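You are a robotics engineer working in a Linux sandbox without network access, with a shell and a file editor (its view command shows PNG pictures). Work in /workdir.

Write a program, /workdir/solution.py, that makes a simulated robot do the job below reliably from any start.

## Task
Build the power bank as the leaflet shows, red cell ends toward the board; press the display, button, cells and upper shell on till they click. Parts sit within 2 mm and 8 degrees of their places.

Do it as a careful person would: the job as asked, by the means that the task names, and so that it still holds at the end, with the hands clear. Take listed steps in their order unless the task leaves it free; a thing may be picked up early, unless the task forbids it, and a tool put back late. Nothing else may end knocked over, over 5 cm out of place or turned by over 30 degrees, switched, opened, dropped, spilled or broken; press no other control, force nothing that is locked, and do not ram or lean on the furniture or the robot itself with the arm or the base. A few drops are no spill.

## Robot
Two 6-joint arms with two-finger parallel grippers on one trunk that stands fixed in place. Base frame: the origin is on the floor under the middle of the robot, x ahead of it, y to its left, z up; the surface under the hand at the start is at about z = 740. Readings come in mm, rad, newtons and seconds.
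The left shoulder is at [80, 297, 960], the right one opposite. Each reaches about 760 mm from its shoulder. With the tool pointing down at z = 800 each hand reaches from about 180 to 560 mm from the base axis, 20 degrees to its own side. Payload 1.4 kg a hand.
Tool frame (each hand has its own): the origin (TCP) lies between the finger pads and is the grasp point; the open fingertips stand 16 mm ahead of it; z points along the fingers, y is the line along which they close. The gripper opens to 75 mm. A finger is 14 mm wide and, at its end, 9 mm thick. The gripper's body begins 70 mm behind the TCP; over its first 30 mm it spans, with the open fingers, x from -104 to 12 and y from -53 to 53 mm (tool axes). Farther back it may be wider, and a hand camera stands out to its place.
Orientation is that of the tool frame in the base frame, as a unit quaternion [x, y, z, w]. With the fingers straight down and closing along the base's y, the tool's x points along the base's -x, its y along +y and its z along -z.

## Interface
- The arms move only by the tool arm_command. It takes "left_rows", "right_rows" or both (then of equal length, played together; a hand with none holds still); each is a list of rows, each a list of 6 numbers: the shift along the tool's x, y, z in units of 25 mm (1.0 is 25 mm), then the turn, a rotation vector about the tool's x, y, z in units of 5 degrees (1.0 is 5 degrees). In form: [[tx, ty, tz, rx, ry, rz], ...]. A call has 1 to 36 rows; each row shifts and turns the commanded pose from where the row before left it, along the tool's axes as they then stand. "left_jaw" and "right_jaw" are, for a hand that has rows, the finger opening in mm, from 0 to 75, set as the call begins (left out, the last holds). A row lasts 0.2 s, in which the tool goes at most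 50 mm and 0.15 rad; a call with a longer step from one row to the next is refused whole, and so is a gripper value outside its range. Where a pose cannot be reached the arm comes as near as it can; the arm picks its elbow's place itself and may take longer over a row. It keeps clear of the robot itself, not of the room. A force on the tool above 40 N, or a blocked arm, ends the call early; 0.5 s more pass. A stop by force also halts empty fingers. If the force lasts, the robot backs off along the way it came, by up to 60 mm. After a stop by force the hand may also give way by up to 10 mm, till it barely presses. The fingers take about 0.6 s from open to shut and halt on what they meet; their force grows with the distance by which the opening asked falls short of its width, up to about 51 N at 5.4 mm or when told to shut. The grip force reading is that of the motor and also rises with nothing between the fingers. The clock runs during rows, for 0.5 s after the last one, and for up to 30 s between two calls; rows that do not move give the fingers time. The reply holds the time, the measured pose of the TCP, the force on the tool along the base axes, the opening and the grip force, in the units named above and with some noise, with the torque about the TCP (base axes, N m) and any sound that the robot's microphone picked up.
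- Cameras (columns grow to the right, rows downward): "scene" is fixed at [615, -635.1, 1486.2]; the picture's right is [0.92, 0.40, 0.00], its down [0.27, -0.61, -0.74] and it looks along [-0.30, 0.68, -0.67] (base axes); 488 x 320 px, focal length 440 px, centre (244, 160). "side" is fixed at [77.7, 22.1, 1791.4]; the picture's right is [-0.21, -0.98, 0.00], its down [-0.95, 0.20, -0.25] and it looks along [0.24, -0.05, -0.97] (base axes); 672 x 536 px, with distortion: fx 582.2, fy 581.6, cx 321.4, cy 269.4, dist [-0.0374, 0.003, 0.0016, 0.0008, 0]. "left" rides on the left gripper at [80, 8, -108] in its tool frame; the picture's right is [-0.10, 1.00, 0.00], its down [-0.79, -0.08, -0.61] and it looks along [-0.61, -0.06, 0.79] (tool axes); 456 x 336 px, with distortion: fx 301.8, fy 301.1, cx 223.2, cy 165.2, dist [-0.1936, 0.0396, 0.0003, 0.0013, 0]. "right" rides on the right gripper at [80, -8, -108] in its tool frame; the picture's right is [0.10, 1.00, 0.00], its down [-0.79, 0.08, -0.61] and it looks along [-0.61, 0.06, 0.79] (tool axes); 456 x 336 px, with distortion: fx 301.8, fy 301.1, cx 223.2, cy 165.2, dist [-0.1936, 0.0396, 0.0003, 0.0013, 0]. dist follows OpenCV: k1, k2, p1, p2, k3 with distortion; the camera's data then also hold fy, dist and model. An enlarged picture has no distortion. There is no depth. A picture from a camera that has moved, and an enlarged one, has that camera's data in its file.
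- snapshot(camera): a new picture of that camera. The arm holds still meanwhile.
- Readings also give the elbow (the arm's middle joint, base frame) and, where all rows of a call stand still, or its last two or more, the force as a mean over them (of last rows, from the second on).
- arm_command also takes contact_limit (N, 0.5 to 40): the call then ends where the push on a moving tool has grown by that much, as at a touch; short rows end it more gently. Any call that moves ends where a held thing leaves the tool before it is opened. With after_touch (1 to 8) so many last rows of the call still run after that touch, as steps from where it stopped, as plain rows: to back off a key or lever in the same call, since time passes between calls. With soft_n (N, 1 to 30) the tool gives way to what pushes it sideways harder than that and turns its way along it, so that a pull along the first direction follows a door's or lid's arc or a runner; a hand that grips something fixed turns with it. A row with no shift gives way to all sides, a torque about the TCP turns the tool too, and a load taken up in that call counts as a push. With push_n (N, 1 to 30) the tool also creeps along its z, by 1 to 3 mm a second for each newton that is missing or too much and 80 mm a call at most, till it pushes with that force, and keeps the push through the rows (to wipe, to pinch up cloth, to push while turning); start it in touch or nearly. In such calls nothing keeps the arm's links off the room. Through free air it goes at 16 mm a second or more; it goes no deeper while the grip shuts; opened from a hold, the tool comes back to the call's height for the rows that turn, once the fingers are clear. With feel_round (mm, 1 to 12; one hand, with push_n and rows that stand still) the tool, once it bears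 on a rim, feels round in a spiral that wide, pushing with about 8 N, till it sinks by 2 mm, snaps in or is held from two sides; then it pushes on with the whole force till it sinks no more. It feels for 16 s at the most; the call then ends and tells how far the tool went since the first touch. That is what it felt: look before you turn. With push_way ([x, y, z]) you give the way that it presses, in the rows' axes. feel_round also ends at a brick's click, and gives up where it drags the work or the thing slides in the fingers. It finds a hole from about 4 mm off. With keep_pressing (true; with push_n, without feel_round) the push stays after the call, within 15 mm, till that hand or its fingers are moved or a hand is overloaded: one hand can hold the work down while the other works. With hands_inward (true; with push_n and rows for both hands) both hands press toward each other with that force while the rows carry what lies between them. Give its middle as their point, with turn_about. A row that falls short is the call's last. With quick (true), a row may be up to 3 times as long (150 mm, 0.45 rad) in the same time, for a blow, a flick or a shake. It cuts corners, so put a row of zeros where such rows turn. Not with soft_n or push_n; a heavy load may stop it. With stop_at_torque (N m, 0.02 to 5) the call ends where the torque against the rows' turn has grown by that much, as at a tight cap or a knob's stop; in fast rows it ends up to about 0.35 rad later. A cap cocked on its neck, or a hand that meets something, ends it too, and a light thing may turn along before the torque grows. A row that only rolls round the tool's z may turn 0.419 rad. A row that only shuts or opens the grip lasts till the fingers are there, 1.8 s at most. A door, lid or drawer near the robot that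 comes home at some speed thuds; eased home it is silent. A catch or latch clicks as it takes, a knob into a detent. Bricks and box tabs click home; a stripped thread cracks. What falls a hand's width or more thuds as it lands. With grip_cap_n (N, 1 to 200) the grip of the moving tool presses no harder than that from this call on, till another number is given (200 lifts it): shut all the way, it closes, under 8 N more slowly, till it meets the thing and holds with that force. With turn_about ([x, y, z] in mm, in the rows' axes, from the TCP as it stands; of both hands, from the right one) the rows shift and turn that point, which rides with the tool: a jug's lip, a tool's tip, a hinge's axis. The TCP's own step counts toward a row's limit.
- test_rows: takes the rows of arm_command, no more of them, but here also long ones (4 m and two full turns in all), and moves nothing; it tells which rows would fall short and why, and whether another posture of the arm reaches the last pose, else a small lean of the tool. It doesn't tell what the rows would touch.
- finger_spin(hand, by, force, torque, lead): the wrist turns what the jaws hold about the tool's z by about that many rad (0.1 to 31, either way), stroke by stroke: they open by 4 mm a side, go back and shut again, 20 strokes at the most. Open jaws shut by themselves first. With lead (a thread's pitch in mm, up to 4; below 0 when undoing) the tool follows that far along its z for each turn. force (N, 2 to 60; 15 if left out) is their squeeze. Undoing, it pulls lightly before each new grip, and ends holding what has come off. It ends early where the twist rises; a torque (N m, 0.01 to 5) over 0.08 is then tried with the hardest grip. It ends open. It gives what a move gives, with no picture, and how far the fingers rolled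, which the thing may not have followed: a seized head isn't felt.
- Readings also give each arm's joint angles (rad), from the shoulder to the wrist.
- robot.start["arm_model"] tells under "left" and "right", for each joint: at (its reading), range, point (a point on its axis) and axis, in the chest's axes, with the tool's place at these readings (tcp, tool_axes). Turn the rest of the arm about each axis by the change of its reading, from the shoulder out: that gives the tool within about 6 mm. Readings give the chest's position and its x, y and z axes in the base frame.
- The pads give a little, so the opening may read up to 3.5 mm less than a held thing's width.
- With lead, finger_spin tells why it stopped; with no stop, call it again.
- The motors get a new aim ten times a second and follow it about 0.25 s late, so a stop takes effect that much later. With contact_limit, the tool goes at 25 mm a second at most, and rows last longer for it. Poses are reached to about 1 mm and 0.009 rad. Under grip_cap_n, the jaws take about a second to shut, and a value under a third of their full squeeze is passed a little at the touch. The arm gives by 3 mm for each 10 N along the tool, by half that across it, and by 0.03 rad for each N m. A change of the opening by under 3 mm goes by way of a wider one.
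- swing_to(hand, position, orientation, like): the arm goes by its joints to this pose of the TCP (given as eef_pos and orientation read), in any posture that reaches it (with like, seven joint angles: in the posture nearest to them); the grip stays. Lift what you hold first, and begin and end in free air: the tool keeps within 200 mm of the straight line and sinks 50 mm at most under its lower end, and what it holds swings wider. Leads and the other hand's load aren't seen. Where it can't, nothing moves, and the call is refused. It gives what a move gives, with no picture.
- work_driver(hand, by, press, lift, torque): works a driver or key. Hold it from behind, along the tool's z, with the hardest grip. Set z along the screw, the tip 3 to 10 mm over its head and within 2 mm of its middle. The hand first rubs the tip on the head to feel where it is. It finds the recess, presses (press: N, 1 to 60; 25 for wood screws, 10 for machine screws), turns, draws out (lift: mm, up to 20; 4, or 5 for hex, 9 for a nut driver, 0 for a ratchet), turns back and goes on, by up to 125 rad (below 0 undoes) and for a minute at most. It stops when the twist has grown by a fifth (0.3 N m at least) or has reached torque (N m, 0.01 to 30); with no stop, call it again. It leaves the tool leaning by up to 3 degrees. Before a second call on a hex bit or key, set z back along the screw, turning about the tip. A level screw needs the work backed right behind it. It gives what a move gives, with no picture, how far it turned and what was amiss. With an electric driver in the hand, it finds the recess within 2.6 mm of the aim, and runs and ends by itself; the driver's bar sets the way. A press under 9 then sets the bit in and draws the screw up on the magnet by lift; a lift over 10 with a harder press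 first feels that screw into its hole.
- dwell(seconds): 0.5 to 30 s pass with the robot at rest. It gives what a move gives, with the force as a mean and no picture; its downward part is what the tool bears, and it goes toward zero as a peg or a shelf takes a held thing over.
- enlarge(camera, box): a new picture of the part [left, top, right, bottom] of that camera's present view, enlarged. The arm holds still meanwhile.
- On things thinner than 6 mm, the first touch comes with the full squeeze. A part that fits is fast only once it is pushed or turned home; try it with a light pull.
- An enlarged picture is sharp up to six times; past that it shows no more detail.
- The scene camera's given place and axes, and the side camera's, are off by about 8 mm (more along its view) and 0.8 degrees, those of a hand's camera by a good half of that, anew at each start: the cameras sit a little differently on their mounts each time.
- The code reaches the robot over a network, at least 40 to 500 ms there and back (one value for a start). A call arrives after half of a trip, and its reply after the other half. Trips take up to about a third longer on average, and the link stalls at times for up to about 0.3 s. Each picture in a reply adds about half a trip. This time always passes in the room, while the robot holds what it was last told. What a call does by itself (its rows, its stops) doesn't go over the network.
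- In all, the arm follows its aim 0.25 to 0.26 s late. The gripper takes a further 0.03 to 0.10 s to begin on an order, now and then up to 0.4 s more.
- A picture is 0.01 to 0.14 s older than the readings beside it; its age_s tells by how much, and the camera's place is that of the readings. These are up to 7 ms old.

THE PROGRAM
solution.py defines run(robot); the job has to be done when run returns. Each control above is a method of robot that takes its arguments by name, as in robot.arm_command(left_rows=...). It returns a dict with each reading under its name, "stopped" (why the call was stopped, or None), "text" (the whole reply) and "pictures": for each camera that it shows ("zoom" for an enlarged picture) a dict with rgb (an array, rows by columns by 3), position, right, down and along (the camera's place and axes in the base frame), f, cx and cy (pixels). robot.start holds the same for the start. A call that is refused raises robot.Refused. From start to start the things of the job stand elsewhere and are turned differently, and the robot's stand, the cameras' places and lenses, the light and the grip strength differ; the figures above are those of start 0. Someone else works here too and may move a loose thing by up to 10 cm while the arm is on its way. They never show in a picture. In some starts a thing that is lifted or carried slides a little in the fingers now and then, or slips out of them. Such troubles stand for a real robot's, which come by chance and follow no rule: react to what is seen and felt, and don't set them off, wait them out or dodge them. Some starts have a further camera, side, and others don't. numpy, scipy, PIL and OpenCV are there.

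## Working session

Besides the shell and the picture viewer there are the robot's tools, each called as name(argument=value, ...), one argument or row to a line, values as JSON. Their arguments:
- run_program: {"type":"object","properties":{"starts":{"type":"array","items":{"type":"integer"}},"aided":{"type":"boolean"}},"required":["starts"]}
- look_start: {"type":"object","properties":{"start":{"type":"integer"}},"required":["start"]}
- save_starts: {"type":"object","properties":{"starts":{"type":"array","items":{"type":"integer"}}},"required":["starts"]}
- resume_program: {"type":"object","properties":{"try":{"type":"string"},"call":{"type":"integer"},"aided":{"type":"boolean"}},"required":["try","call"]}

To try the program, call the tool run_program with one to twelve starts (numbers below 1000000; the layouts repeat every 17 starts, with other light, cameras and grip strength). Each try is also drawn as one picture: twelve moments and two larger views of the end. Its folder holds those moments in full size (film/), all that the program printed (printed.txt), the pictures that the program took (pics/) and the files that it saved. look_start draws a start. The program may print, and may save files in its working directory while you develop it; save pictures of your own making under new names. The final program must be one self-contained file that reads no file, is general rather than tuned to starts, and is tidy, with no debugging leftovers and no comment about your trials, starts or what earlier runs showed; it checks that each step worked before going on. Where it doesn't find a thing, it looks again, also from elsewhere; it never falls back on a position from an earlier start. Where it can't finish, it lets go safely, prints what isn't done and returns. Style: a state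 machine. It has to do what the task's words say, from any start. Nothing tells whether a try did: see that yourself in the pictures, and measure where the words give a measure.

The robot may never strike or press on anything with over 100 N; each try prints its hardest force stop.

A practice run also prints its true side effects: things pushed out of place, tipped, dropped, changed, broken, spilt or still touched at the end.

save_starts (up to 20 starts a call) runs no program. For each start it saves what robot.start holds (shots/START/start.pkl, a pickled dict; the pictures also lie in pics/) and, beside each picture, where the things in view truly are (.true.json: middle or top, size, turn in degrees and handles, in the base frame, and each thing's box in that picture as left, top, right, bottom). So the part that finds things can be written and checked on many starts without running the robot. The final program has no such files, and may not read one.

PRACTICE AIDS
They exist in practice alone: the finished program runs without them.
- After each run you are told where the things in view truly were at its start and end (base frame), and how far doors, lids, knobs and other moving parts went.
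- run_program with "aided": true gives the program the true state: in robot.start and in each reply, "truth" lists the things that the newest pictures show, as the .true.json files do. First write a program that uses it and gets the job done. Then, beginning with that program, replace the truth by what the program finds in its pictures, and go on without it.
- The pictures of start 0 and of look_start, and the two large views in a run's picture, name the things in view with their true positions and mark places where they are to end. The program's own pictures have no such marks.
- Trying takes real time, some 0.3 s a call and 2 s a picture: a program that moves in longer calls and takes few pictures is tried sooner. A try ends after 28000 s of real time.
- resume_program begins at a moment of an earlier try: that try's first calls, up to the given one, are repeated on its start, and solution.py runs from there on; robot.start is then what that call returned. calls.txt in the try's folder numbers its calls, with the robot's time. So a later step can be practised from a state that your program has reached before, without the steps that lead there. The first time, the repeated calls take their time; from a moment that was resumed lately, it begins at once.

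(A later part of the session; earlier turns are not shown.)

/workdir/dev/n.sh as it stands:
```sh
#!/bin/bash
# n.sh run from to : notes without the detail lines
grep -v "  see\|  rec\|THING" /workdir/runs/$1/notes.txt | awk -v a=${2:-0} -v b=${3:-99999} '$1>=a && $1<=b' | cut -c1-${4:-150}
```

```bash
cd /workdir; bash dev/n.sh 043_start12 440 720 150 | head -120
```

```text
441 INSPECT cell 0.58 [-0.6 0.0 -1.1 | 0.0 -0.4 -0.7] False
443 align 0 1.37 [1.4 0.4 2.1 | 0.1 -0.3 -0.1]
444 align 1 0.73 [-0.7 0.1 0.9 | 0.1 -0.1 0.1]
446 REPLY None ['heard: snap']
447 fingertips [-2.7 -0.5 -0.2 | 0.3 -0.2 -0.1] True
450 INSPECT cell 0.71 [-0.3 0.1 -1.4 | 0.0 -0.0 -0.4] True
450 MOVE cell right 4 False 7.79
457 align 0 1.39 [-2.1 0.7 -1.8 | 0.0 -0.3 0.3]
461 at grip [-2.0 -0.2 0.6 | 0.1 -0.4 0.2]
462 width 17.60
465 in hand [1.5, 0.0, -0.1] [-0.1, 0.0, -0.0] 
469 in hand [1.3, 0.0, 0.1] [-0.1, -0.1, -0.0] 
478 set aside True [-1.9 0.1 0.0 | -0.0 0.0 0.2]
478 MOVE cell right 1 True 2.00
485 align 0 0.49 [-0.0 0.6 -0.1 | 0.2 -0.0 0.2]
488 at grip [0.0 -0.4 -0.5 | 0.2 -0.0 0.2]
489 width 17.60
491 in hand [0.3, -0.0, 1.1] [-0.0, -0.1, 0.1] 9.51
496 DROP cell [8.8 2.8 27.1 | -0.8 -1.1 -11.5]
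504 MOVE cell right 1 True 35.01
512 align 0 1.99 [1.6 0.5 1.7 | -0.2 0.1 0.0]
514 align 1 2.21 [-1.3 -1.5 -1.8 | 0.2 -0.1 0.0]
516 align 2 0.89 [-0.7 -0.4 -0.7 | -0.1 0.1 -0.4]
519 at grip [-1.4 -2.3 -9.4 | 0.1 -0.2 0.0]
519 width 24.50
523 MOVE cell left 2 True 36.59
535 align 0 2.29 [2.7 1.0 1.2 | -0.2 0.2 -0.3]
537 align 1 0.31 [-0.1 0.3 -0.4 | 0.1 0.1 -0.0]
540 at grip [-3.5 0.3 -6.3 | -0.0 -0.1 -0.1]
540 width 24.00
544 MOVE cell right 3 True 36.94
556 align 0 0.78 [-0.1 0.8 -0.6 | -0.1 0.1 -0.1]
559 at grip [0.1 2.1 -6.1 | -0.2 0.2 -0.0]
559 width 24.20
563 ATTEND left [3.2 -2.1 3.7 | -0.6 -11.4 -5.1]
576 INSPECT cell inf [0.0 0.0 0.0 | 0.0 0.0 0.0] False
578 ATTEND left [7.7 -2.0 3.4 | -0.3 -8.0 -4.5]
588 INSPECT cell inf [0.0 0.0 0.0 | 0.0 0.0 0.0] False
590 MOVE cell right 101 False 38.54
600 align 0 0.40 [0.2 -0.3 -2.1 | -0.4 -0.1 0.0]
602 at grip [2.9 -1.4 -12.7 | -0.6 -0.1 0.0]
602 width 70.90
606 MOVE cell left 0 True 35.64
617 align 0 2.34 [0.8 -2.0 -2.4 | -0.2 0.5 0.0]
619 align 1 1.90 [-1.1 -1.4 1.4 | 0.2 0.6 0.0]
621 align 2 0.23 [0.4 -0.0 0.7 | 0.1 -0.0 -0.0]
624 at grip [-2.4 -1.1 -6.9 | 0.1 -0.1 0.2]
624 width 23.90
628 MOVE cell right 5 True 39.90
639 align 0 2.64 [0.0 -2.6 -0.6 | 0.0 0.4 0.1]
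641 align 1 1.05 [-1.0 0.6 -0.7 | -0.2 -0.1 -0.2]
644 at grip [-2.8 -0.9 -6.0 | -0.2 -0.1 0.1]
644 width 24.10
648 ATTEND left [1.1 -1.2 4.4 | -0.3 -11.5 -4.8]
661 INSPECT cell 7.30 [2.9 -1.1 3.2 | 0.0 -5.6 -3.4] False
661 ATTEND left [2.9 -1.1 3.2 | -0.0 -5.6 -3.4]
671 INSPECT cell inf [0.0 0.0 0.0 | 0.0 0.0 0.0] False
673 MOVE cell left 55 False 41.38
680 align 0 2.25 [-0.5 2.1 -0.2 | -0.3 0.0 -0.1]
682 align 1 0.09 [-0.0 0.0 0.1 | -0.2 -0.1 0.2]
684 at grip [-0.5 -2.7 -12.0 | -0.1 -0.1 0.1]
684 width 71.00
688 MOVE cell left 0 True 42.16
696 align 0 1.59 [-1.1 -1.4 -2.8 | 0.3 0.4 0.0]
698 align 1 0.74 [0.1 0.7 1.8 | 0.0 -0.1 -0.2]
701 at grip [-1.2 0.5 -6.8 | -0.2 -0.1 -0.1]
701 width 23.90
705 MOVE cell right 5 True 45.71
716 align 0 2.05 [1.8 0.1 -1.1 | -0.2 0.2 0.0]
718 align 1 0.52 [-0.1 -0.5 -0.2 | 0.1 0.2 0.1]
```

```bash
cd /workdir; bash dev/n.sh 043_start10 200 420 150 | head -80
```

```text
200 fingertips [1.6 0.4 -1.5 | -0.0 0.2 0.0] True
203 INSPECT cell 0.50 [0.0 -0.2 -0.4 | 0.0 0.9 -0.1] True
203 MOVE cell left 0 True 2.23
210 align 0 2.31 [-2.4 -0.2 -1.6 | 0.3 0.2 -0.1]
212 align 1 0.95 [0.7 0.7 -0.8 | -0.1 -0.3 -0.0]
215 at grip [1.6 0.4 -0.2 | 0.0 -0.1 -0.0]
216 width 17.50
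219 in hand [-1.4, -0.0, 0.7] [-0.0, -0.4, 0.0] 9.87
224 DROP cell [-9.6 0.3 36.5 | 0.8 1.5 -8.5]
235 MOVE cell left 0 True 29.04
243 align 0 0.97 [-1.0 -0.0 -0.4 | -0.1 0.3 -0.3]
246 at grip [1.3 -0.4 -6.3 | 0.2 0.2 -0.2]
246 width 24.00
250 MOVE cell right 0 True 28.59
261 align 0 3.69 [3.6 -0.1 0.7 | 0.2 0.0 -0.3]
263 align 1 0.43 [-0.3 0.2 -0.2 | -0.3 0.3 0.1]
266 at grip [0.9 1.5 -8.1 | -0.5 0.2 0.0]
266 width 24.00
270 MOVE cell left 0 True 35.11
281 align 0 1.40 [0.9 -0.3 2.4 | -0.2 -0.1 0.1]
283 align 1 0.94 [0.2 0.9 -0.6 | -0.2 0.1 0.1]
286 at grip [0.5 -1.9 -6.9 | 0.2 -0.0 0.2]
286 width 24.60
290 MOVE cell right 0 True 34.79
301 align 0 2.42 [2.1 -0.1 1.7 | 0.3 0.1 -0.3]
303 align 1 1.50 [-1.0 0.9 -0.6 | -0.2 -0.1 -0.2]
306 at grip [-0.8 0.0 -8.8 | -0.3 -0.2 0.0]
306 width 24.50
310 ATTEND left [-7.0 3.2 3.9 | 1.3 11.2 -5.5]
318 MOVE cell left 0 True 40.30
326 align 0 1.24 [0.1 1.0 -3.6 | 0.0 0.0 0.0]
329 at grip [1.2 0.0 -6.7 | 0.0 0.1 -0.0]
329 width 23.80
333 MOVE cell right 0 True 40.93
344 align 0 2.56 [2.7 0.5 -1.0 | -0.1 0.1 -0.4]
346 align 1 1.24 [-0.4 -1.1 0.3 | 0.4 0.6 0.1]
349 at grip [-0.0 1.3 -8.2 | 0.2 0.4 0.0]
349 width 24.00
353 MOVE cell left 98 False 41.70
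361 MOVE cell left 0 True 37.94
369 align 0 1.21 [1.7 0.3 -2.9 | -0.1 0.4 0.0]
372 at grip [1.3 -0.2 -6.4 | -0.0 0.5 -0.1]
372 width 23.90
376 MOVE cell right 0 True 39.64
387 align 0 4.96 [4.3 -2.7 -1.1 | 0.2 0.5 -0.3]
389 align 1 0.58 [-0.5 0.1 -0.8 | -0.1 0.1 -0.2]
392 at grip [1.9 0.3 -7.5 | -0.0 0.3 -0.2]
392 width 24.70
396 MOVE cell right 57 False 41.47
403 align 0 1.52 [-1.0 -0.7 2.1 | -0.2 0.0 0.7]
405 align 1 0.32 [-0.4 -0.2 -0.7 | -0.4 0.2 -0.3]
407 at grip [-5.7 2.1 -16.3 | 0.1 -0.1 -0.3]
407 width 70.50
411 MOVE cell left 98 False 43.26
```

```bash
cd /workdir; cat src/20_shapes.py src/23_kinds.py src/25_palette.py; grep -n DIRECTIONS src/*
```

```text
# ---------------------------------------------------------------------------
# Shapes: unions of convex solids, each of one colour
# ---------------------------------------------------------------------------

COLOURS = ("bench", "mat", "white", "black", "grey", "metal", "yellow", "red", "purple", "blue", "green", "finger",
           "background", "hole", "unknown")
(BENCH, MAT, WHITE, BLACK, GREY, METAL, YELLOW, RED, PURPLE, BLUE, GREEN, FINGER,
 BACKGROUND, HOLE, UNKNOWN) = range(len(COLOURS))


def box(colour, x, y, z):
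    return colour, np.array(list(itertools.product(x, y, z)), float)


def rounded(colour, x, y, z, radius, top=0.0, bottom=0.0):
    """A box with rounded upright edges and a chamfer at its top and its bottom."""
    points = []
    for height, inset in ((z[0], bottom), (z[0] + bottom, 0), (z[1] - top, 0), (z[1], top)):
        for quarter, (cx, cy) in enumerate([(x[1] - radius, y[1] - radius), (x[0] + radius, y[1] - radius),
                                            (x[0] + radius, y[0] + radius), (x[1] - radius, y[0] + radius)]):
            for a in np.linspace(0, math.pi / 2, 4 if radius > 2 else 2) + quarter * math.pi / 2:
                r = max(radius - inset, 0.01)
                points.append((cx + r * math.cos(a), cy + r * math.sin(a), height))
    return colour, np.array(points)


def lathe(colour, profile, centre=(0, 0), axis=2, sides=28):
    """A round body about an axis; the profile lists (place along the axis, radius)."""
    a = (np.arange(sides) + 0.5) * 2 * math.pi / sides
    rings = [np.c_[centre[0] + r * np.cos(a), centre[1] + r * np.sin(a), np.full(sides, h)] for h, r in profile]
    return colour, np.roll(np.vstack(rings), axis - 2, axis=1)


def roofed(colour, x, y, z, ridge_x, ridge_y, rise):
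    """A box whose top narrows to a smaller rectangle over its last `rise` mm."""
    return colour, np.vstack([box(colour, x, y, (z[0], z[1] - rise))[1], box(colour, ridge_x, ridge_y, z[1:])[1]])


def both(half, middle=0.0):
    return middle - half, middle + half


class Shape:
    """Casts rays at a union of convex solids and lists their outlines."""

    def __init__(self, solids):
        self.solids = solids
        self.colour = np.array([colour for colour, _ in solids])
        self.points = np.vstack([points for _, points in solids])
        planes, edges, self.spans, first = [], [], [], 0
        for number, (_, points) in enumerate(solids):
            hull = ConvexHull(points)
            _, keep, face = np.unique(hull.equations.round(4), axis=0, return_index=True, return_inverse=True)
            face = face.ravel() + sum(map(len, planes))
            for i, others in enumerate(hull.neighbors):
                for j in others[(others > i) & (face[others] != face[i])]:
                    a, b = np.intersect1d(hull.simplices[i], hull.simplices[j]) + first
                    edges.append((a, b, face[i], face[j], number))
            self.spans.append((face.min(), face.max() + 1))
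            planes.append(hull.equations[keep])
            first += len(points)
        self.planes = np.vstack(planes)
        self.edges = np.array(edges)
        self.boxes = np.array([[points.min(0), points.max(0)] for _, points in solids])
        self.low, self.high = self.points.min(0), self.points.max(0)
        self.middle = (self.low + self.high) / 2
        self.reach = float(np.linalg.norm(self.high - self.middle))
        self.corners = box(0, *zip(self.low, self.high))[1]

    def cast(self, eye, rays):
        """For each ray from the eye: how far along it the first hit lies, and on which solid."""
        def crossing(low, high, inverse):
            first, second = (low - eye)[:, None] * inverse, (high - eye)[:, None] * inverse
            return np.minimum(first, second).max(0) <= np.maximum(first, second).min(0)

        depth, solid = np.full(len(rays), np.inf), np.full(len(rays), -1)
        rays = np.ascontiguousarray(rays.T)
        inverse = 1 / np.where(np.abs(rays) < 1e-12, 1e-12, rays)
        some = np.flatnonzero(crossing(self.low, self.high, inverse))
        inverse = np.ascontiguousarray(inverse[:, some])
        room = -(self.planes[:, :3] @ eye + self.planes[:, 3])
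        for number, ((a, b), bounds) in enumerate(zip(self.spans, self.boxes) if len(some) else ()):
            near = some[crossing(*bounds, inverse)]
            slope = self.planes[a:b, :3] @ rays[:, near]
            t = room[a:b, None] / np.where(slope == 0, 1e-12, slope)
            enter = np.where(slope < 0, t, 0).max(0)
            hit = (enter <= np.where(slope >= 0, t, np.inf).min(0)) & (enter < depth[near]) & (enter > 0)
            depth[near[hit]], solid[near[hit]] = enter[hit], number
        return depth, solid

    def outline(self, eye):
        """The edges at which a solid turns away from the eye."""
        facing = self.planes[:, :3] @ eye + self.planes[:, 3] > 0
        return self.edges[facing[self.edges[:, 2]] != facing[self.edges[:, 3]]]


# ---------------------------------------------------------------------------
# The parts: how they can lie, how they are held and where they belong
# ---------------------------------------------------------------------------

FINGERTIP = np.array([0.0, 0.0, 16.0])
HEEL = np.array([-50.0, 0.0, -5.0])     # the corner of the fingers' broad part
FINGER_WIDTH, FINGER_THICKNESS = 14.0, 9.0
TIP_CORNERS = FINGERTIP + np.outer(both(FINGER_WIDTH / 2), X)
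HALF_TURNS = (SAME, turn(Z, math.pi))


@dataclass(eq=False)
class Grasp:
    G: np.ndarray       # the tool in the part's frame
    width: float
    fits: bool          # whether the part can go into the shell in this grasp
    cost: float
    rough: bool = False     # whether the part may turn as the fingers shut on it


def tool_on(tips, closing, way):
    """The tool's pose with the fingertips at a point."""
    return pose(tips, np.c_[np.cross(closing, way), closing, way]) @ shift(*-FINGERTIP)


def holds(tips, closing, width, cost=0.0, shallower=0.0):
    """Grasps from above, in which a part can go into the shell. The leaning ones reach farther, and may be shallower."""
    return [Grasp(tool_on(tips + shallower * math.sin(lean) * Z, y, rot(-y * lean) @ -Z), width, True, cost + 10 * lean)
            for lean in (0, 14 * DEG, 26 * DEG) for y in (closing, -closing)]


def pinches(point, closing, width, past=3.0, cost=0.0):
    """Grasps from all round a closing axis, with the fingertips so many mm past a point of the part."""
    ways = [rot(closing * angle) @ (X if abs(closing[2]) > 0.5 else -Z) for angle in np.arange(24) * 15 * DEG]
    return [Grasp(tool_on(point + past * way, y, way), width, False, cost) for way in ways for y in (closing, -closing)]


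def down_to(level, grasps):
    """Those of these grasps that come from above, with the fingertips' lower corners brought to a level."""
    return [replace(grasp, G=shift(z=level - apply(grasp.G, TIP_CORNERS)[:, 2].min()) @ grasp.G)
            for grasp in grasps if grasp.G[2, 2] < -0.6]


@dataclass(eq=False)
class Kind:
    name: str
    solids: list
    colour: int                 # the colour by which it is sought
    grasps: list
    faces: tuple = (-Z,)        # its directions that can point down while it rests, upright first
    turns: tuple = (SAME,)      # the turns that leave it alike
    spin: int = None            # the axis about which it is round
    signs: int = None           # the colour of small signs on it that tell which way it lies
    marks: tuple = ()           # small places on its top or its foot: middle, radius and whether it is a hole
    number: int = 1
    entry: float = 0.0          # how far over its seat it begins to touch the shell
    release: float = 0.0        # how far over its seat it is let go, at the least
    play: float = 4.0           # how far each finger can draw back from it there
    click: float = 0.0          # how hard it may be pressed for its click, in N; 0 where it has none

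    def __post_init__(self):
        self.shape = Shape(self.solids)

    def face_down(self, T):
        return min(self.faces, key=lambda face: T[2, :3] @ face)

    def resting(self, face, point, yaw):
        """Its pose on a face, with its middle over a point of the surface."""
        T = turn(Z, yaw) @ pose(rotation=rotation_onto(face, -Z) if face[2] < 0.9 else rot(math.pi * X))
        middle, foot = apply(T, self.shape.middle), apply(T, self.shape.points)[:, 2].min()
        return pose(np.asarray(point) - (middle[0], middle[1], foot)) @ T


LOWER = Kind("lower shell", LOWER_SOLIDS, WHITE,
             [grasp for x in (0, -50, 50) for grasp in pinches((x, 0, 6), Y, 48.7, cost=abs(x) / 25)], signs=RED)
TORCH = Kind("torch", TORCH_SOLIDS, YELLOW,
             holds((0, 0, 11), X, 9) + holds((0, 0, 11.5), Y, 28, cost=0.3)
             + pinches((0, 0, 8.5), X, 9) + pinches((0, 0, 8.5), Y, 28) + pinches((0, 0, 8.5), Z, 17),
             faces=(-Z, Z, X, -X, Y, -Y), entry=13, release=1.5)
BAR = Kind("contact bar", BAR_SOLIDS, BLACK,
           holds((0, 0, 10), X, 5) + holds((0, 0, 11), Y, 41, cost=0.3)
           + pinches((0, 0, 8), X, 5) + pinches((0, 0, 10), Y, 41) + pinches((0, 0, 8), Z, 16),
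           faces=(-Z, Z, X), turns=HALF_TURNS, entry=11, release=1.5)
BOARD = Kind("board", BOARD_SOLIDS, GREEN,
             down_to(3.2, holds((6, 0, 0), Y, 14)) + down_to(2.4, pinches((6.5, 0, 0), Y, 14))
             + down_to(2.4, pinches((1.9, -3, 0), X, 23.4, past=12, cost=3.0)) + pinches((0, 0, 0.7), Y, 40, cost=1.0),
             faces=(-Z, Z, X), marks=tuple(((x, y, 0), 2.6, x > 0) for x in both(8) for y in both(15)),
             entry=10, release=1, play=2.5)
DISPLAY = Kind("display", DISPLAY_SOLIDS, BLUE,
               holds((0, 0, 9.8), X, 11) + holds((0, 0, 8), Y, 22, cost=0.3)
               + pinches((0, 0, 7), X, 11) + pinches((0, 0, 7), Y, 22) + pinches((0, 0, 7), Z, 14),
               faces=(-Z, Z, X, Y), turns=HALF_TURNS, entry=8, click=12)
BUTTON = Kind("button", BUTTON_SOLIDS, RED,
              holds((0, 0, 9), X, 8.9) + pinches((0, 0, 8.5), Y, 8.9),
              faces=(-Z, Z, X), turns=tuple(turn(Z, a) for a in np.arange(12) * 30 * DEG), spin=2,
              marks=(((0, 0, 15), 2.4, False), ((0, 0, 0), 2.4, True)), entry=6, click=12)
CELL = Kind("cell", CELL_SOLIDS, PURPLE,
            holds((0, 0, -2), Y, 18.4, shallower=3.5) + pinches((0, 0, 0), Y, 18.4, 4) + pinches((0, 0, 0), X, 65, cost=0.5),
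            spin=0, number=4, entry=16, release=4, play=1.8, click=18)
UPPER = Kind("upper shell", UPPER_SOLIDS, GREY,
             holds((0, 0, 7), Y, 48.3) + [grasp for x in (0, -55, 55) for grasp in pinches((x, 0, 8), Y, 48.3, cost=abs(x) / 25)],
             marks=(((69.3, 13, 16), 5.8, True), ((-69.3, -13, 16), 5.8, False)), entry=17, click=28)
KINDS = (LOWER, UPPER, BOARD, TORCH, CELL, DISPLAY, BAR, BUTTON)

# The leaflet's steps: each part with its seat in the lower shell, whose x points to the board.
STEPS = ((TORCH, shift(-85.5, 0, 2.4)), (BAR, shift(-9.4, 0, 2.3)), (BOARD, shift(76.5, 0, 5)),
         (DISPLAY, shift(69.3, -7.1, 7)), (BUTTON, shift(69.3, 13, 9.5)),
         *((CELL, shift(x, y, 11.7)) for x in (-45.1, 26.5) for y in (-11.1, 11.1)),
         (UPPER, shift(0, 0, 7.3)))


# For each colour, the blobs of tones in which it shows: share, middle, and the lower triangle of its spread's root.
# Tones are relative to that of the lit bench. Glossy colours mirror the bench and the mat.
PALETTE = {
    BENCH: [(0.62, (-0.23, -0.01, -0.01), (0.224, 0.003, 0.020, 0.006, 0.004, 0.022)),
            (0.38, (-0.66, -0.01, -0.03), (0.256, -0.003, 0.021, 0.005, 0.005, 0.032))],
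    MAT: [(0.67, (0.01, -0.71, 0.39), (0.208, -0.011, 0.062, -0.004, -0.001, 0.022)),
          (0.33, (-0.49, -0.65, 0.41), (0.247, -0.006, 0.083, 0.007, -0.013, 0.037))],
    WHITE: [(0.50, (-0.01, 0.18, 0.10), (0.250, -0.001, 0.020, 0.014, -0.001, 0.025)),
            (0.40, (-0.46, 0.19, 0.07), (0.322, -0.003, 0.021, 0.011, -0.004, 0.027)),
            (0.09, (-0.38, 0.03, 0.00), (0.212, 0.017, 0.083, -0.015, -0.092, 0.074))],
    BLACK: [(0.50, (-1.27, 0.17, 0.11), (0.301, -0.001, 0.024, 0.013, -0.004, 0.030)),
            (0.25, (-1.43, 0.05, 0.03), (0.319, 0.008, 0.050, -0.002, 0.020, 0.033)),
            (0.15, (-1.62, -0.05, 0.20), (0.293, -0.035, 0.117, 0.018, -0.055, 0.042)),
            (0.10, (-1.45, -0.60, 0.39), (0.190, -0.030, 0.170, 0.008, -0.025, 0.025))],
    GREY: [(0.75, (-0.66, 0.15, 0.16), (0.248, 0.000, 0.018, 0.005, -0.002, 0.021)),
           (0.25, (-1.17, 0.14, 0.11), (0.232, 0.001, 0.039, 0.005, 0.006, 0.028))],
    METAL: [(0.34, (-0.23, 0.19, 0.08), (0.344, -0.004, 0.026, 0.015, -0.009, 0.034)),
            (0.28, (-0.45, 0.02, -0.05), (0.255, 0.001, 0.032, 0.005, 0.013, 0.025)),
            (0.19, (-0.25, -0.51, 0.33), (0.198, -0.006, 0.080, 0.001, -0.010, 0.020)),
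            (0.19, (-0.40, 0.04, 0.12), (0.261, 0.016, 0.127, 0.016, -0.066, 0.080))],
    YELLOW: [(0.65, (0.02, 0.33, -1.11), (0.282, -0.013, 0.037, 0.016, -0.098, 0.237)),
             (0.35, (-0.55, 0.26, -0.83), (0.301, 0.017, 0.069, -0.085, -0.184, 0.168))],
    RED: [(0.47, (-0.29, 1.11, 0.05), (0.330, 0.030, 0.164, 0.018, -0.013, 0.046)),
          (0.39, (-0.02, 1.40, 0.00), (0.233, 0.017, 0.061, 0.007, -0.011, 0.034)),
          (0.14, (-0.45, 1.19, 0.25), (0.324, 0.117, 0.120, -0.042, -0.031, 0.040))],
    PURPLE: [(0.48, (-0.22, 0.44, 0.88), (0.217, 0.003, 0.029, 0.004, 0.017, 0.033)),
             (0.32, (-0.62, 0.38, 0.74), (0.398, -0.001, 0.051, 0.016, 0.073, 0.053)),
             (0.20, (-0.56, 0.25, 0.64), (0.261, 0.014, 0.090, 0.027, -0.015, 0.230))],
    BLUE: [(0.52, (-0.14, -0.51, 0.81), (0.311, 0.011, 0.036, -0.002, -0.011, 0.024)),
           (0.48, (0.02, -0.41, 0.76), (0.264, -0.032, 0.069, 0.005, -0.026, 0.025))],
    GREEN: [(0.55, (-0.78, -0.33, -0.19), (0.349, 0.059, 0.183, 0.038, 0.084, 0.033)),
            (0.45, (-0.56, -0.77, -0.36), (0.236, -0.013, 0.117, -0.002, 0.031, 0.025))],
    FINGER: [(0.74, (-1.20, 0.13, 0.08), (0.222, -0.005, 0.036, 0.008, 0.003, 0.037)),
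             (0.26, (-1.10, 0.01, 0.18), (0.208, -0.002, 0.082, 0.012, -0.043, 0.044))],
}


src/30_vision.py:196:DIRECTIONS = np.array([np.cos(np.arange(36) * 5 * DEG), np.sin(np.arange(36) * 5 * DEG)])
src/30_vision.py:225:    facing = weights[:, None] * (outline.normals @ DIRECTIONS) ** 2
```

```bash
cd /workdir; cat src/30_vision.py; cat src/70_room.py
```

```text
# ---------------------------------------------------------------------------
# Pictures: colours, edges and the fitting of shapes
# ---------------------------------------------------------------------------

TONE_LOW, TONE_HIGH, TONE_STEPS = np.array([-3.0, -1.8, -2.4]), np.array([0.7, 1.8, 1.8]), np.array([25, 181, 211])


def tones(rgb):
    """Brightness and two colour ratios, all as logarithms."""
    logs = np.log(rgb + np.float32(10))
    return np.stack([np.log(rgb.max(-1) + np.float32(10)),
                     logs[..., 0] - logs[..., 1], logs[..., 2] - logs[..., 1]], -1)


def colour_table():
    """For each step of tone, how likely it is to be each colour."""
    grid = np.stack(np.meshgrid(*map(np.linspace, TONE_LOW, TONE_HIGH, TONE_STEPS), indexing="ij"), -1).reshape(-1, 3)
    table = np.zeros((len(COLOURS), len(grid)), np.float32)
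    for colour, blobs in PALETTE.items():
        for share, middle, triangle in blobs:
            root = np.zeros((3, 3))
            root[np.tril_indices(3)] = triangle
            far = (((grid - middle) @ np.linalg.inv(root).T) ** 2).sum(1)
            table[colour] += share / np.linalg.det(root) * (1 + far / 5) ** -4
    table **= 0.7
    table /= table.sum(0) + 0.2
    table[BACKGROUND] = table[BENCH] + table[MAT]
    return table


SUITS = colour_table()
USUAL_BENCH_TONE = (5.15, -0.18, -0.16)


def bench_tone(rgb):
    """The tone of the lit bench in a picture, or None where too little of it shows."""
    tone = tones(rgb[::2, ::2].astype(np.float32)).reshape(-1, 3)
    tone = tone[(np.abs(tone[:, 1] + 0.19) < 0.13) & (np.abs(tone[:, 2] + 0.16) < 0.12) & (tone[:, 0] > 4.3)]
    if len(tone) < 1500:
        return None
    lit = tone[tone[:, 0] >= np.median(tone[:, 0])]
    return np.median(lit, 0)


class Picture:
    """An undistorted picture. `eye` is the camera's pose in the frame in which shapes are placed."""

    def __init__(self, data, balance, eye=np.eye(4)):
        self.f, self.centre = data["f"], np.array([data["cx"], data["cy"]])
        self.rgb = cv2.GaussianBlur(np.asarray(data["rgb"], np.float32), (0, 0), 0.6)
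        self.size = np.array(self.rgb.shape[1::-1])
        self.eye = eye
        self.tone = tones(self.rgb) - np.float32(balance)
        steps = np.rint((self.tone - TONE_LOW) / (TONE_HIGH - TONE_LOW) * (TONE_STEPS - 1)).astype(np.int32)
        self.index = np.ravel_multi_index(tuple(np.moveaxis(steps, -1, 0)), TONE_STEPS, mode="clip").astype(np.int32)

    def project(self, points):
        local = apply(inv(self.eye), points)
        return self.centre + self.f * local[..., :2] / np.maximum(local[..., 2:], 1.0)

    def rays(self, pixels):
        pixels = np.atleast_2d(pixels)
        return np.c_[(pixels - self.centre) / self.f, np.ones(len(pixels))] @ self.eye[:3, :3].T

    def onto_plane(self, pixels, height):
        rays = self.rays(pixels)
        return self.eye[:3, 3] + rays * ((height - self.eye[2, 3]) / rays[:, 2:])

    def scale(self, point):
        """Pixels to the mm at a point."""
        return self.f / max(apply(inv(self.eye), point)[2], 20)

    def holds(self, pixels, margin=0):
        return ((pixels >= margin) & (pixels <= self.size - 1 - margin)).all(-1)

    def suits(self, colour, pixels=None):
        if pixels is None:
            return SUITS[colour][self.index]
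        u, v = np.moveaxis(np.clip(np.rint(pixels), 0, self.size - 1).astype(int), -1, 0)
        return SUITS[colour, self.index[v, u]]

    def render(self, scene, pixels):
        """Depth, colour, shape and solid seen at these pixels, for a scene of (shape, pose) pairs."""
        rays = self.rays(pixels)
        depth, colour = np.full(len(rays), np.inf), np.full(len(rays), BACKGROUND)
        owner, solid = np.full(len(rays), -1), np.full(len(rays), -1)
        for number, (shape, T) in enumerate(scene):
            far, which = shape.cast(apply(inv(T), self.eye[:3, 3]), rays @ T[:3, :3])
            nearer = far < depth
            depth[nearer], colour[nearer] = far[nearer], shape.colour[which[nearer]]
            owner[nearer], solid[nearer] = number, which[nearer]
        return depth, colour, owner, solid

    def covered(self, scene, margin):
        """The pixels that a scene covers, with so many more about them."""
        pixels = np.stack(np.meshgrid(*(np.arange(0.5, n, 2) for n in self.size)), -1)
        owner = self.render(scene, pixels.reshape(-1, 2))[2].reshape(pixels.shape[:2])
        return cv2.resize(cv2.dilate(np.uint8(owner >= 0), np.ones((margin | 1,) * 2)), tuple(self.size)) > 0


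@dataclass
class Outline:
    """Points on a shape's visible colour edges in one picture."""
    points: np.ndarray      # in the shape's frame
    pixels: np.ndarray
    normals: np.ndarray     # in the picture, from the inner colour to the outer
    inner: np.ndarray
    outer: np.ndarray
    rim: np.ndarray         # whether the outer side lies off the shape, so that anything may show there
    glossy: np.ndarray      # whether glare or a mirror image may hide the edge


def find_outline(picture, shape, T, others=(), spacing=5.0, most=500):
    edges = shape.outline(apply(inv(T), picture.eye[:3, 3]))
    ends = shape.points[edges[:, :2]]
    ahead = apply(inv(picture.eye) @ T, ends)[..., 2].min(1) > 20
    edges, ends = edges[ahead], ends[ahead]
    tips = picture.project(apply(T, ends))
    along = tips[:, 1] - tips[:, 0]
    lengths = np.linalg.norm(along, axis=1) + 1e-9
    total = np.r_[0, np.cumsum(lengths)]
    marks = np.arange(spacing / 2, total[-1], spacing)
    which = np.searchsorted(total, marks) - 1
    places = (marks - total[which]) / lengths[which]
    points = ends[which, 0] + places[:, None] * (ends[which, 1] - ends[which, 0])
    pixels = picture.project(apply(T, points))
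    keep = np.flatnonzero(picture.holds(pixels, 3))
    keep = keep[::max(1, len(keep) // (3 * most))]
    which, points, pixels = which[keep], points[keep], pixels[keep]
    normals = (along / lengths[:, None])[which][:, ::-1] * (1, -1)
    sides = np.vstack([pixels + step * normals for step in (-0.6, 0.6, -2, 2)])
    depth, colour, owner, solid = (a.reshape(4, -1) for a in picture.render([(shape, T), *others], sides))
    own_depth = apply(inv(picture.eye) @ T, points)[:, 2]
    own = (owner == 0) & (solid == edges[which, 4])
    flip = own[1].astype(int)
    rows = np.arange(len(points))
    inner, outer = colour[flip, rows], colour[1 - flip, rows]
    keep = ((own[0] != own[1]) & (inner != outer) & (inner < HOLE) & (outer < HOLE) & (colour[:2] == colour[2:]).all(0)
            & (depth[1 - flip, rows] > own_depth - 1.5 * own_depth / picture.f - 1.0))
    normals = normals * (1 - 2 * flip)[:, None]
    # Seen from low down, a cell's underside mirrors the ground and cannot be told from it.
    sight = picture.eye[:3, 3] - T[:3, 3]
    if sight[2] < 0.45 * np.linalg.norm(sight) and PURPLE in shape.colour[:1]:
        keep &= points @ T[2, :3] > -0.6 * shape.high[2]
    grazing = np.abs(depth[2 + flip, rows].clip(0, 1e4) - own_depth) > 5 * own_depth / picture.f
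    glossy = (inner == METAL) | (outer == METAL) | (inner == BLACK) & grazing
    return Outline(*(a[keep] for a in (points, pixels, normals, inner, outer, owner[1 - flip, rows] != 0, glossy)))


def find_edges(picture, outline, reach):
    """Seeks each outline point's edge along its normal: the offsets in pixels and how clear they are, 0 to 1."""
    side = 4
    steps = np.arange(-reach - side, reach + side + 1)
    line = (outline.pixels[:, None] + steps[:, None] * outline.normals[:, None]).astype(np.float32)
    across = (outline.normals[:, None, ::-1] * (1, -1)).astype(np.float32)
    rgb = sum(cv2.remap(picture.rgb, line + k * across, None, cv2.INTER_LINEAR, borderMode=cv2.BORDER_REPLICATE)
              for k in (-1.5, 0, 1.5)) / 3
    inner, outer = picture.suits(outline.inner[:, None], line), picture.suits(outline.outer[:, None], line)
    outer, n = np.maximum(outer, 0.02 * outline.rim[:, None] - inner), len(steps)

    def mean(values, offsets):
        return sum(values[:, side + k:n - side + k] for k in offsets) / len(offsets)

    share = 1 / (inner + outer + 0.01)
    before, after = mean(inner * share, (-4, -3, -2)), mean(outer * share, (2, 3, 4))
    slope = np.linalg.norm(rgb[:, 2:] - rgb[:, :-2], axis=2)[:, side - 2:n - side]
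    left, middle, right = slope[:, :-2], slope[:, 1:-1], slope[:, 2:]
    contrast = middle / (middle + 4 + 0.05 * mean(rgb.max(2), (0,)))
    clarity = before * after * contrast * (middle >= left) * (middle >= right)
    best = (clarity * (1 - 0.35 * (steps[side:-side] / reach) ** 2)).argmax(1)
    rows = np.arange(len(best))
    left, middle, right = left[rows, best], middle[rows, best], right[rows, best]
    return best - reach + 0.5 * (right - left) / np.maximum(2 * middle - left - right, 1e-3), clarity[rows, best]


def edge_slopes(picture, T, outline):
    """How each outline point moves along its normal, in pixels, with a twist of the shape."""
    to_camera = inv(picture.eye) @ T
    local = apply(to_camera, outline.points)
    lean = -(outline.normals * local[:, :2]).sum(1) / local[:, 2]
    push = (np.c_[outline.normals, lean] * (picture.f / local[:, 2:])) @ to_camera[:3, :3]
    return np.c_[push, np.cross(outline.points, push)], picture.f / local[:, 2]


@dataclass
class Fit:
    """A shape's pose, with the cost of a twist t away from it: t @ information @ t / 2 - pull @ t."""
    T: np.ndarray
    support: float = 0.0    # the share of the expected outline that was found
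    weakest: float = 0.0    # that share, of the edges in the direction in which it is least
    count: int = 0          # outline points found
    information: np.ndarray = None
    pull: np.ndarray = None


DIRECTIONS = np.array([np.cos(np.arange(36) * 5 * DEG), np.sin(np.arange(36) * 5 * DEG)])


def fit_shape(picture, shape, T, prior, spread, others=(), reaches=(10, 6, 3, 2)):
    """Moves a shape from T till its outline lies on the picture's edges, as far as `spread` about `prior` allows."""
    stiffness = np.linalg.inv(spread + 1e-10 * np.eye(6))
    for reach in reaches:
        outline = find_outline(picture, shape, T, others)
        if len(outline.points) < 6:
            return Fit(T)
        offsets, clarity = find_edges(picture, outline, reach)
        slopes, scale = edge_slopes(picture, T, outline)
        noise = np.hypot(0.45, 0.06 * scale)
        weight = np.clip(clarity / 0.4, 0, 1) ** 2 / (3 * noise) ** 2
        stray, step = twist(inv(prior) @ T), np.zeros(6)
        for width in np.geomspace(max(reach, 2), max(reach / 3, 1), 5):
            robust = weight / (1 + ((offsets - slopes @ step) / (width * noise / 0.6)) ** 2) ** 2
            information = slopes.T @ (slopes * robust[:, None])
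            step = np.linalg.solve(information + stiffness, slopes.T @ (robust * offsets) - stiffness @ stray)
        T = T @ untwist(step)
    left = offsets - slopes @ step
    good = (np.abs(left) < 2.2 * noise) & (clarity > 0.15)
    middle = outline.points.mean(0)
    sight = middle - apply(inv(T), picture.eye[:3, 3])
    lever = np.vstack([np.cross(middle, np.eye(3)).T, np.eye(3)])
    flaw = 0.004 ** 2 * lever @ lever.T
    flaw[:3, :3] += 0.08 ** 2 * np.eye(3) + 0.005 ** 2 * np.outer(sight, sight)
    damping = np.linalg.inv(np.eye(6) + information @ flaw)
    weights = np.where(outline.glossy & ~good, 0.3, 1)
    facing = weights[:, None] * (outline.normals @ DIRECTIONS) ** 2
    weakest = (good @ facing / (facing.sum(0) + 0.5)).min()
    return Fit(T, float(np.average(good, weights=weights)), float(weakest), int(good.sum()),
               damping @ information, damping @ slopes.T @ (robust * left))


def slide_shape(picture, shape, T, others=(), reach=40):
    """A shape's pose, moved across the picture to where its outline best parts its colours."""
    outline = find_outline(picture, shape, T, others, most=80)
    if len(outline.points) < 8:
        return T
    keep = slice(None, None, max(1, len(outline.points) // 120))
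    pixels, normals, inner, outer = (a[keep] for a in (outline.pixels, outline.normals, outline.inner, outline.outer))
    best = np.zeros(2)
    for stride in (max(reach / 10, 1.5), 1.0):
        steps = np.arange(-reach, reach + 0.1, stride)
        shifts = best + np.stack(np.meshgrid(steps, steps), -1).reshape(-1, 2)
        scores = 0
        for way, wanted, unwanted in ((-1, inner, outer), (1, outer, inner)):
            probes = pixels + way * (1.5 + stride * 0.7) * normals + shifts[:, None]
            yes, no = picture.suits(wanted, probes), picture.suits(unwanted, probes)
            scores = scores + (picture.holds(probes) * (yes - no) / (yes + no + 0.02)).mean(1) / 2
        best, reach = shifts[(scores - 1e-4 * np.abs(shifts).sum(1)).argmax()], math.ceil(stride)
    middle = apply(T, outline.points.mean(0))
    before, after = picture.rays(picture.project(middle) + np.array([(0, 0), best]))
    eye = picture.eye[:3, 3]
    return shift(*eye) @ pose(rotation=rotation_onto(before, after)) @ shift(*-eye) @ T


# ---------------------------------------------------------------------------
# The room about the hands: a map of heights
# ---------------------------------------------------------------------------

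GRID = 2.0
HOVER = 7.0     # how far the hand keeps over what it is not to touch
MAP_X, MAP_Y = np.arange(0, 900, GRID), np.arange(-640, 640, GRID)
MAP_CELLS = np.stack(np.meshgrid(MAP_X, MAP_Y, indexing="ij"), -1)
BEAM_FRONT, BEAM_TOP, TRUNK_FRONT, COLUMN_RADIUS, COLUMN_TOP = 172.0, 880.0, 70.0, 90.0, 1050.0


def cells_of(points):
    rows = np.clip(((points[..., 0] - MAP_X[0]) / GRID + 0.5).astype(np.int32), 0, len(MAP_X) - 1)
    return rows, np.clip(((points[..., 1] - MAP_Y[0]) / GRID + 0.5).astype(np.int32), 0, len(MAP_Y) - 1)


def disc(radius):
    return cv2.getStructuringElement(cv2.MORPH_ELLIPSE, (2 * round(radius / GRID) + 1,) * 2)


def largest_outline(mask):
    """The convex outline of the largest patch in a mask."""
    outlines = cv2.findContours(mask, cv2.RETR_EXTERNAL, cv2.CHAIN_APPROX_SIMPLE)[0]
    return cv2.convexHull(max(outlines, key=cv2.contourArea, default=np.zeros((1, 1, 2), np.int32)))


def finger_points(width):
    """Points on both fingers' faces, close together at the tips."""
    points = []
    for z in (16, 12, 8, 3, -5, -24, -52):
        back = np.interp(z, (-52, HEEL[2], 3, 13), (-66, HEEL[0], -16, -FINGER_WIDTH / 2))
        thick = np.interp(z, (-66, -14), (31, FINGER_THICKNESS))
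        for x in np.linspace(back, FINGER_WIDTH / 2, 4 if z > 0 else 8):
            points += [(x, sign * (width / 2 + y), z) for sign in (1, -1) for y in (0, thick)]
    return np.array(points)


def finger_corners(width):
    """The outer corners of the fingers' tips and roots."""
    return np.vstack([box(0, both(FINGER_WIDTH / 2), both(width / 2 + FINGER_THICKNESS), FINGERTIP[2:])[1],
                      box(0, (-66, FINGER_WIDTH / 2), both(width / 2 + 31), (-52,))[1]])


def opening(T, least, most):
    """The widest opening between these two at which the fingers keep clear of the robot's beam."""
    widths = np.linspace(min(most, OPEN), min(least, OPEN), 12)
    return next((width for width in widths if apply(T, finger_corners(width))[:, 0].min() > BEAM_FRONT + 10), widths[-1])


BODY_POINTS = np.array([(x, y, z) for z in (-70, -100, -170) for x in np.linspace(-104, 12, 6)
                        for y in np.linspace(-53, 53, 5) if z == -70 or x in (-104, 12) or abs(y) == 53])
CAMERA_POINTS = np.vstack([apply(camera_mount(sign), box(0, both(13), both(13), (-24, 1))[1]) for sign in (1, -1)])


class Room:
    """Where the hand cameras have seen bare bench or mat. All else behind it or beyond its far edges counts as tall."""

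    def __init__(self):
        self.views, self.drawn = [], False
        self.bench, self.beneath = np.zeros((2, *MAP_CELLS.shape[:2]), bool)
        self.ground = np.full(MAP_CELLS.shape[:2], BENCH_TOP, np.float32)
        self.mat = np.zeros_like(self.ground)
        self.inside = np.full(MAP_CELLS.shape[:2], -100, np.float32)

    def add(self, arm, picture):
        """Keeps a picture, with the readings from which its camera's pose follows."""
        label = np.select([picture.covered(robot_shapes(arm), 9), picture.suits(BENCH) > 0.1, picture.suits(MAT) > 0.1], [0, 1, 2])
        self.views.append((arm, arm.joints, picture, np.uint8(label)))

    def draw(self, things):
        """Draws the map anew. What lies under these things counts as bench."""
        self.beneath |= Clearance(self, things).wide > BENCH_TOP + MAT_THICKNESS
        cells = np.dstack([MAP_CELLS, np.full(MAP_CELLS.shape[:2], BENCH_TOP)])
        seen = np.zeros((3, *MAP_CELLS.shape[:2]), bool)
        for arm, joints, picture, label in self.views:
            picture.eye = arm.pose_at(joints) @ arm.mount.value
            found = cv2.remap(label, np.float32(picture.project(cells)), None, cv2.INTER_NEAREST)
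            seen |= found == np.arange(3)[:, None, None]
        bench, mat = (cv2.morphologyEx(np.uint8(mask), cv2.MORPH_OPEN, disc(8)) for mask in seen[1:])
        mat = cv2.fillConvexPoly(np.zeros_like(mat), largest_outline(cv2.morphologyEx(mat, cv2.MORPH_CLOSE, disc(16))), 1)
        free = cv2.morphologyEx(bench | mat, cv2.MORPH_CLOSE, disc(44))
        under = self.beneath & cv2.fillConvexPoly(np.zeros_like(free), largest_outline(free), 1)
        bench, free = bench | under, free | under
        behind = free[cells_of(MAP_CELLS * np.linspace(0.3, 1, 40)[:, None, None, None])].any(0)
        corners = MAP_CELLS[tuple(cv2.approxPolyDP(largest_outline(free), 3, True)[:, 0].T[::-1])]
        for a, b in zip(corners, np.roll(corners, 1, 0)):
            outward = np.array([b[1] - a[1], a[0] - b[0]])
            outward *= np.sign(outward @ (a - corners.mean(0)))
            if np.linalg.norm(outward) > 80 and outward @ a > 0:
                behind |= MAP_CELLS @ outward > a @ outward
        tall = cv2.morphologyEx(np.uint8(behind & (free == 0)), cv2.MORPH_OPEN, disc(16))
        self.inside = GRID * (cv2.distanceTransform(tall, cv2.DIST_L2, 5) - cv2.distanceTransform(1 - tall, cv2.DIST_L2, 5))
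        self.drawn = True
        self.bench = (cv2.erode(bench, disc(8)) > 0) & (cv2.dilate(mat, disc(8)) == 0) & (cv2.erode(free, disc(24)) > 0)
        self.ground = np.float32(BENCH_TOP + MAT_THICKNESS * cv2.erode(mat, disc(6)))
        self.mat = np.float32((BENCH_TOP + MAT_THICKNESS) * cv2.dilate(mat, disc(4)))


class Clearance:
    """Rates hand poses against the room and some things in it."""

    def __init__(self, room, things):
        self.room = room
        tops, solids = np.zeros_like(room.ground), []
        for thing in things:
            T = thing.pose()
            solids += [apply(T, points) for _, points in thing.kind.solids]
        for points in sorted(solids, key=lambda points: points[:, 2].max()):
            cv2.fillConvexPoly(tops, cv2.convexHull(np.stack(cells_of(points)[::-1], -1)), points[:, 2].max())
        self.tops, self.near, self.about = tops, cv2.dilate(tops, disc(2)), cv2.dilate(tops, disc(8))
        self.wide = np.maximum(cv2.dilate(tops, disc(12)) + HOVER, room.ground)

    def body_cost(self, poses, load):
        """The cost of how near the gripper's body, its camera and a load come to the bench, the robot and tall things.

        Tall things may lean back, as a card that stands there does, so a high point may reach over them at a price.
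        """
        points = np.vstack([CAMERA_POINTS, BODY_POINTS, load]) @ poses[:, :3, :3].transpose(0, 2, 1) + poses[:, None, :3, 3]
        where, height = cells_of(points), points[..., 2] - BENCH_TOP
        inside = self.room.inside[where]
        low = (points[..., 2] - self.wide[where])[:, :points.shape[1] - len(load)].min(1)
        fouls = np.maximum((inside - 0.33 * height + 8).max(1), 1 - low)
        x, y, z = np.moveaxis(points, -1, 0)
        column = np.maximum(COLUMN_RADIUS - np.hypot(x - SHOULDER[0], np.abs(y) - SHOULDER[1]), TRUNK_FRONT - x)
        robot = np.maximum(np.minimum(BEAM_FRONT - x, BEAM_TOP - z), np.minimum(column, COLUMN_TOP - z)).max(1)
        fouls = np.maximum(fouls, robot)
        return (np.where(fouls > 0, 50 + fouls, 0) + np.clip(inside.max(1) + 25, 0, None) / 15
                + np.clip(3 - low / 4, 0, 3) + np.clip(4 + robot / 5, 0, 4))

    def finger_cost(self, poses, width):
        """The cost of how near the fingers come to other things while they open from this width."""
        cost = 0.0
        for play, tops, margin, price in ((5, self.tops, 2, 8.0), (9, self.tops, 2, 3.0), (9, self.near, 2, 3.0),
                                          (16, self.about, 2, 0.5), (12, self.room.mat, -0.5, 2.0)):
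            points = finger_points(min(width + play, OPEN)) @ poses[:, :3, :3].transpose(0, 2, 1) + poses[:, None, :3, 3]
            cost = cost + price * (points[..., 2] < tops[cells_of(points)] + margin).sum(1) ** 0.25
        return cost

    def play(self, T, width):
        """How much wider than a part the fingers can be on their way down to it."""
        for play, tops in ((18, self.about), (13, self.about), (9, self.near)):
            points = apply(T, np.vstack([finger_points(width + more) for more in (6, play + 2)]))
            if (points[:, 2] > tops[cells_of(points)] + 2).all():
                return play
        return 6

    def lift(self, T, width):
        """How far a hand has to rise from a pose to hover over all things, with its fingers at any opening up to this."""
        points = apply(T, np.vstack([finger_points(opening) for opening in np.linspace(0, min(width, OPEN), 4)]))
        return float((self.wide[cells_of(points)] - points[:, 2]).max())

    def cost(self, arm, poses, width):
        cost = arm.reach_cost(poses) + 2 * (1 + poses[:, 2, 2])
        cost += arm.reach_cost(shift(z=20) @ poses) + np.minimum(arm.reach_cost(shift(z=50) @ poses), 3)
        some = np.flatnonzero(np.isfinite(cost))
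        for part in np.array_split(some, 1 + len(some) // 2000):
            cost[part] += self.body_cost(poses[part], finger_corners(min(width + 18, OPEN))) + self.finger_cost(poses[part], width)
        return cost
```

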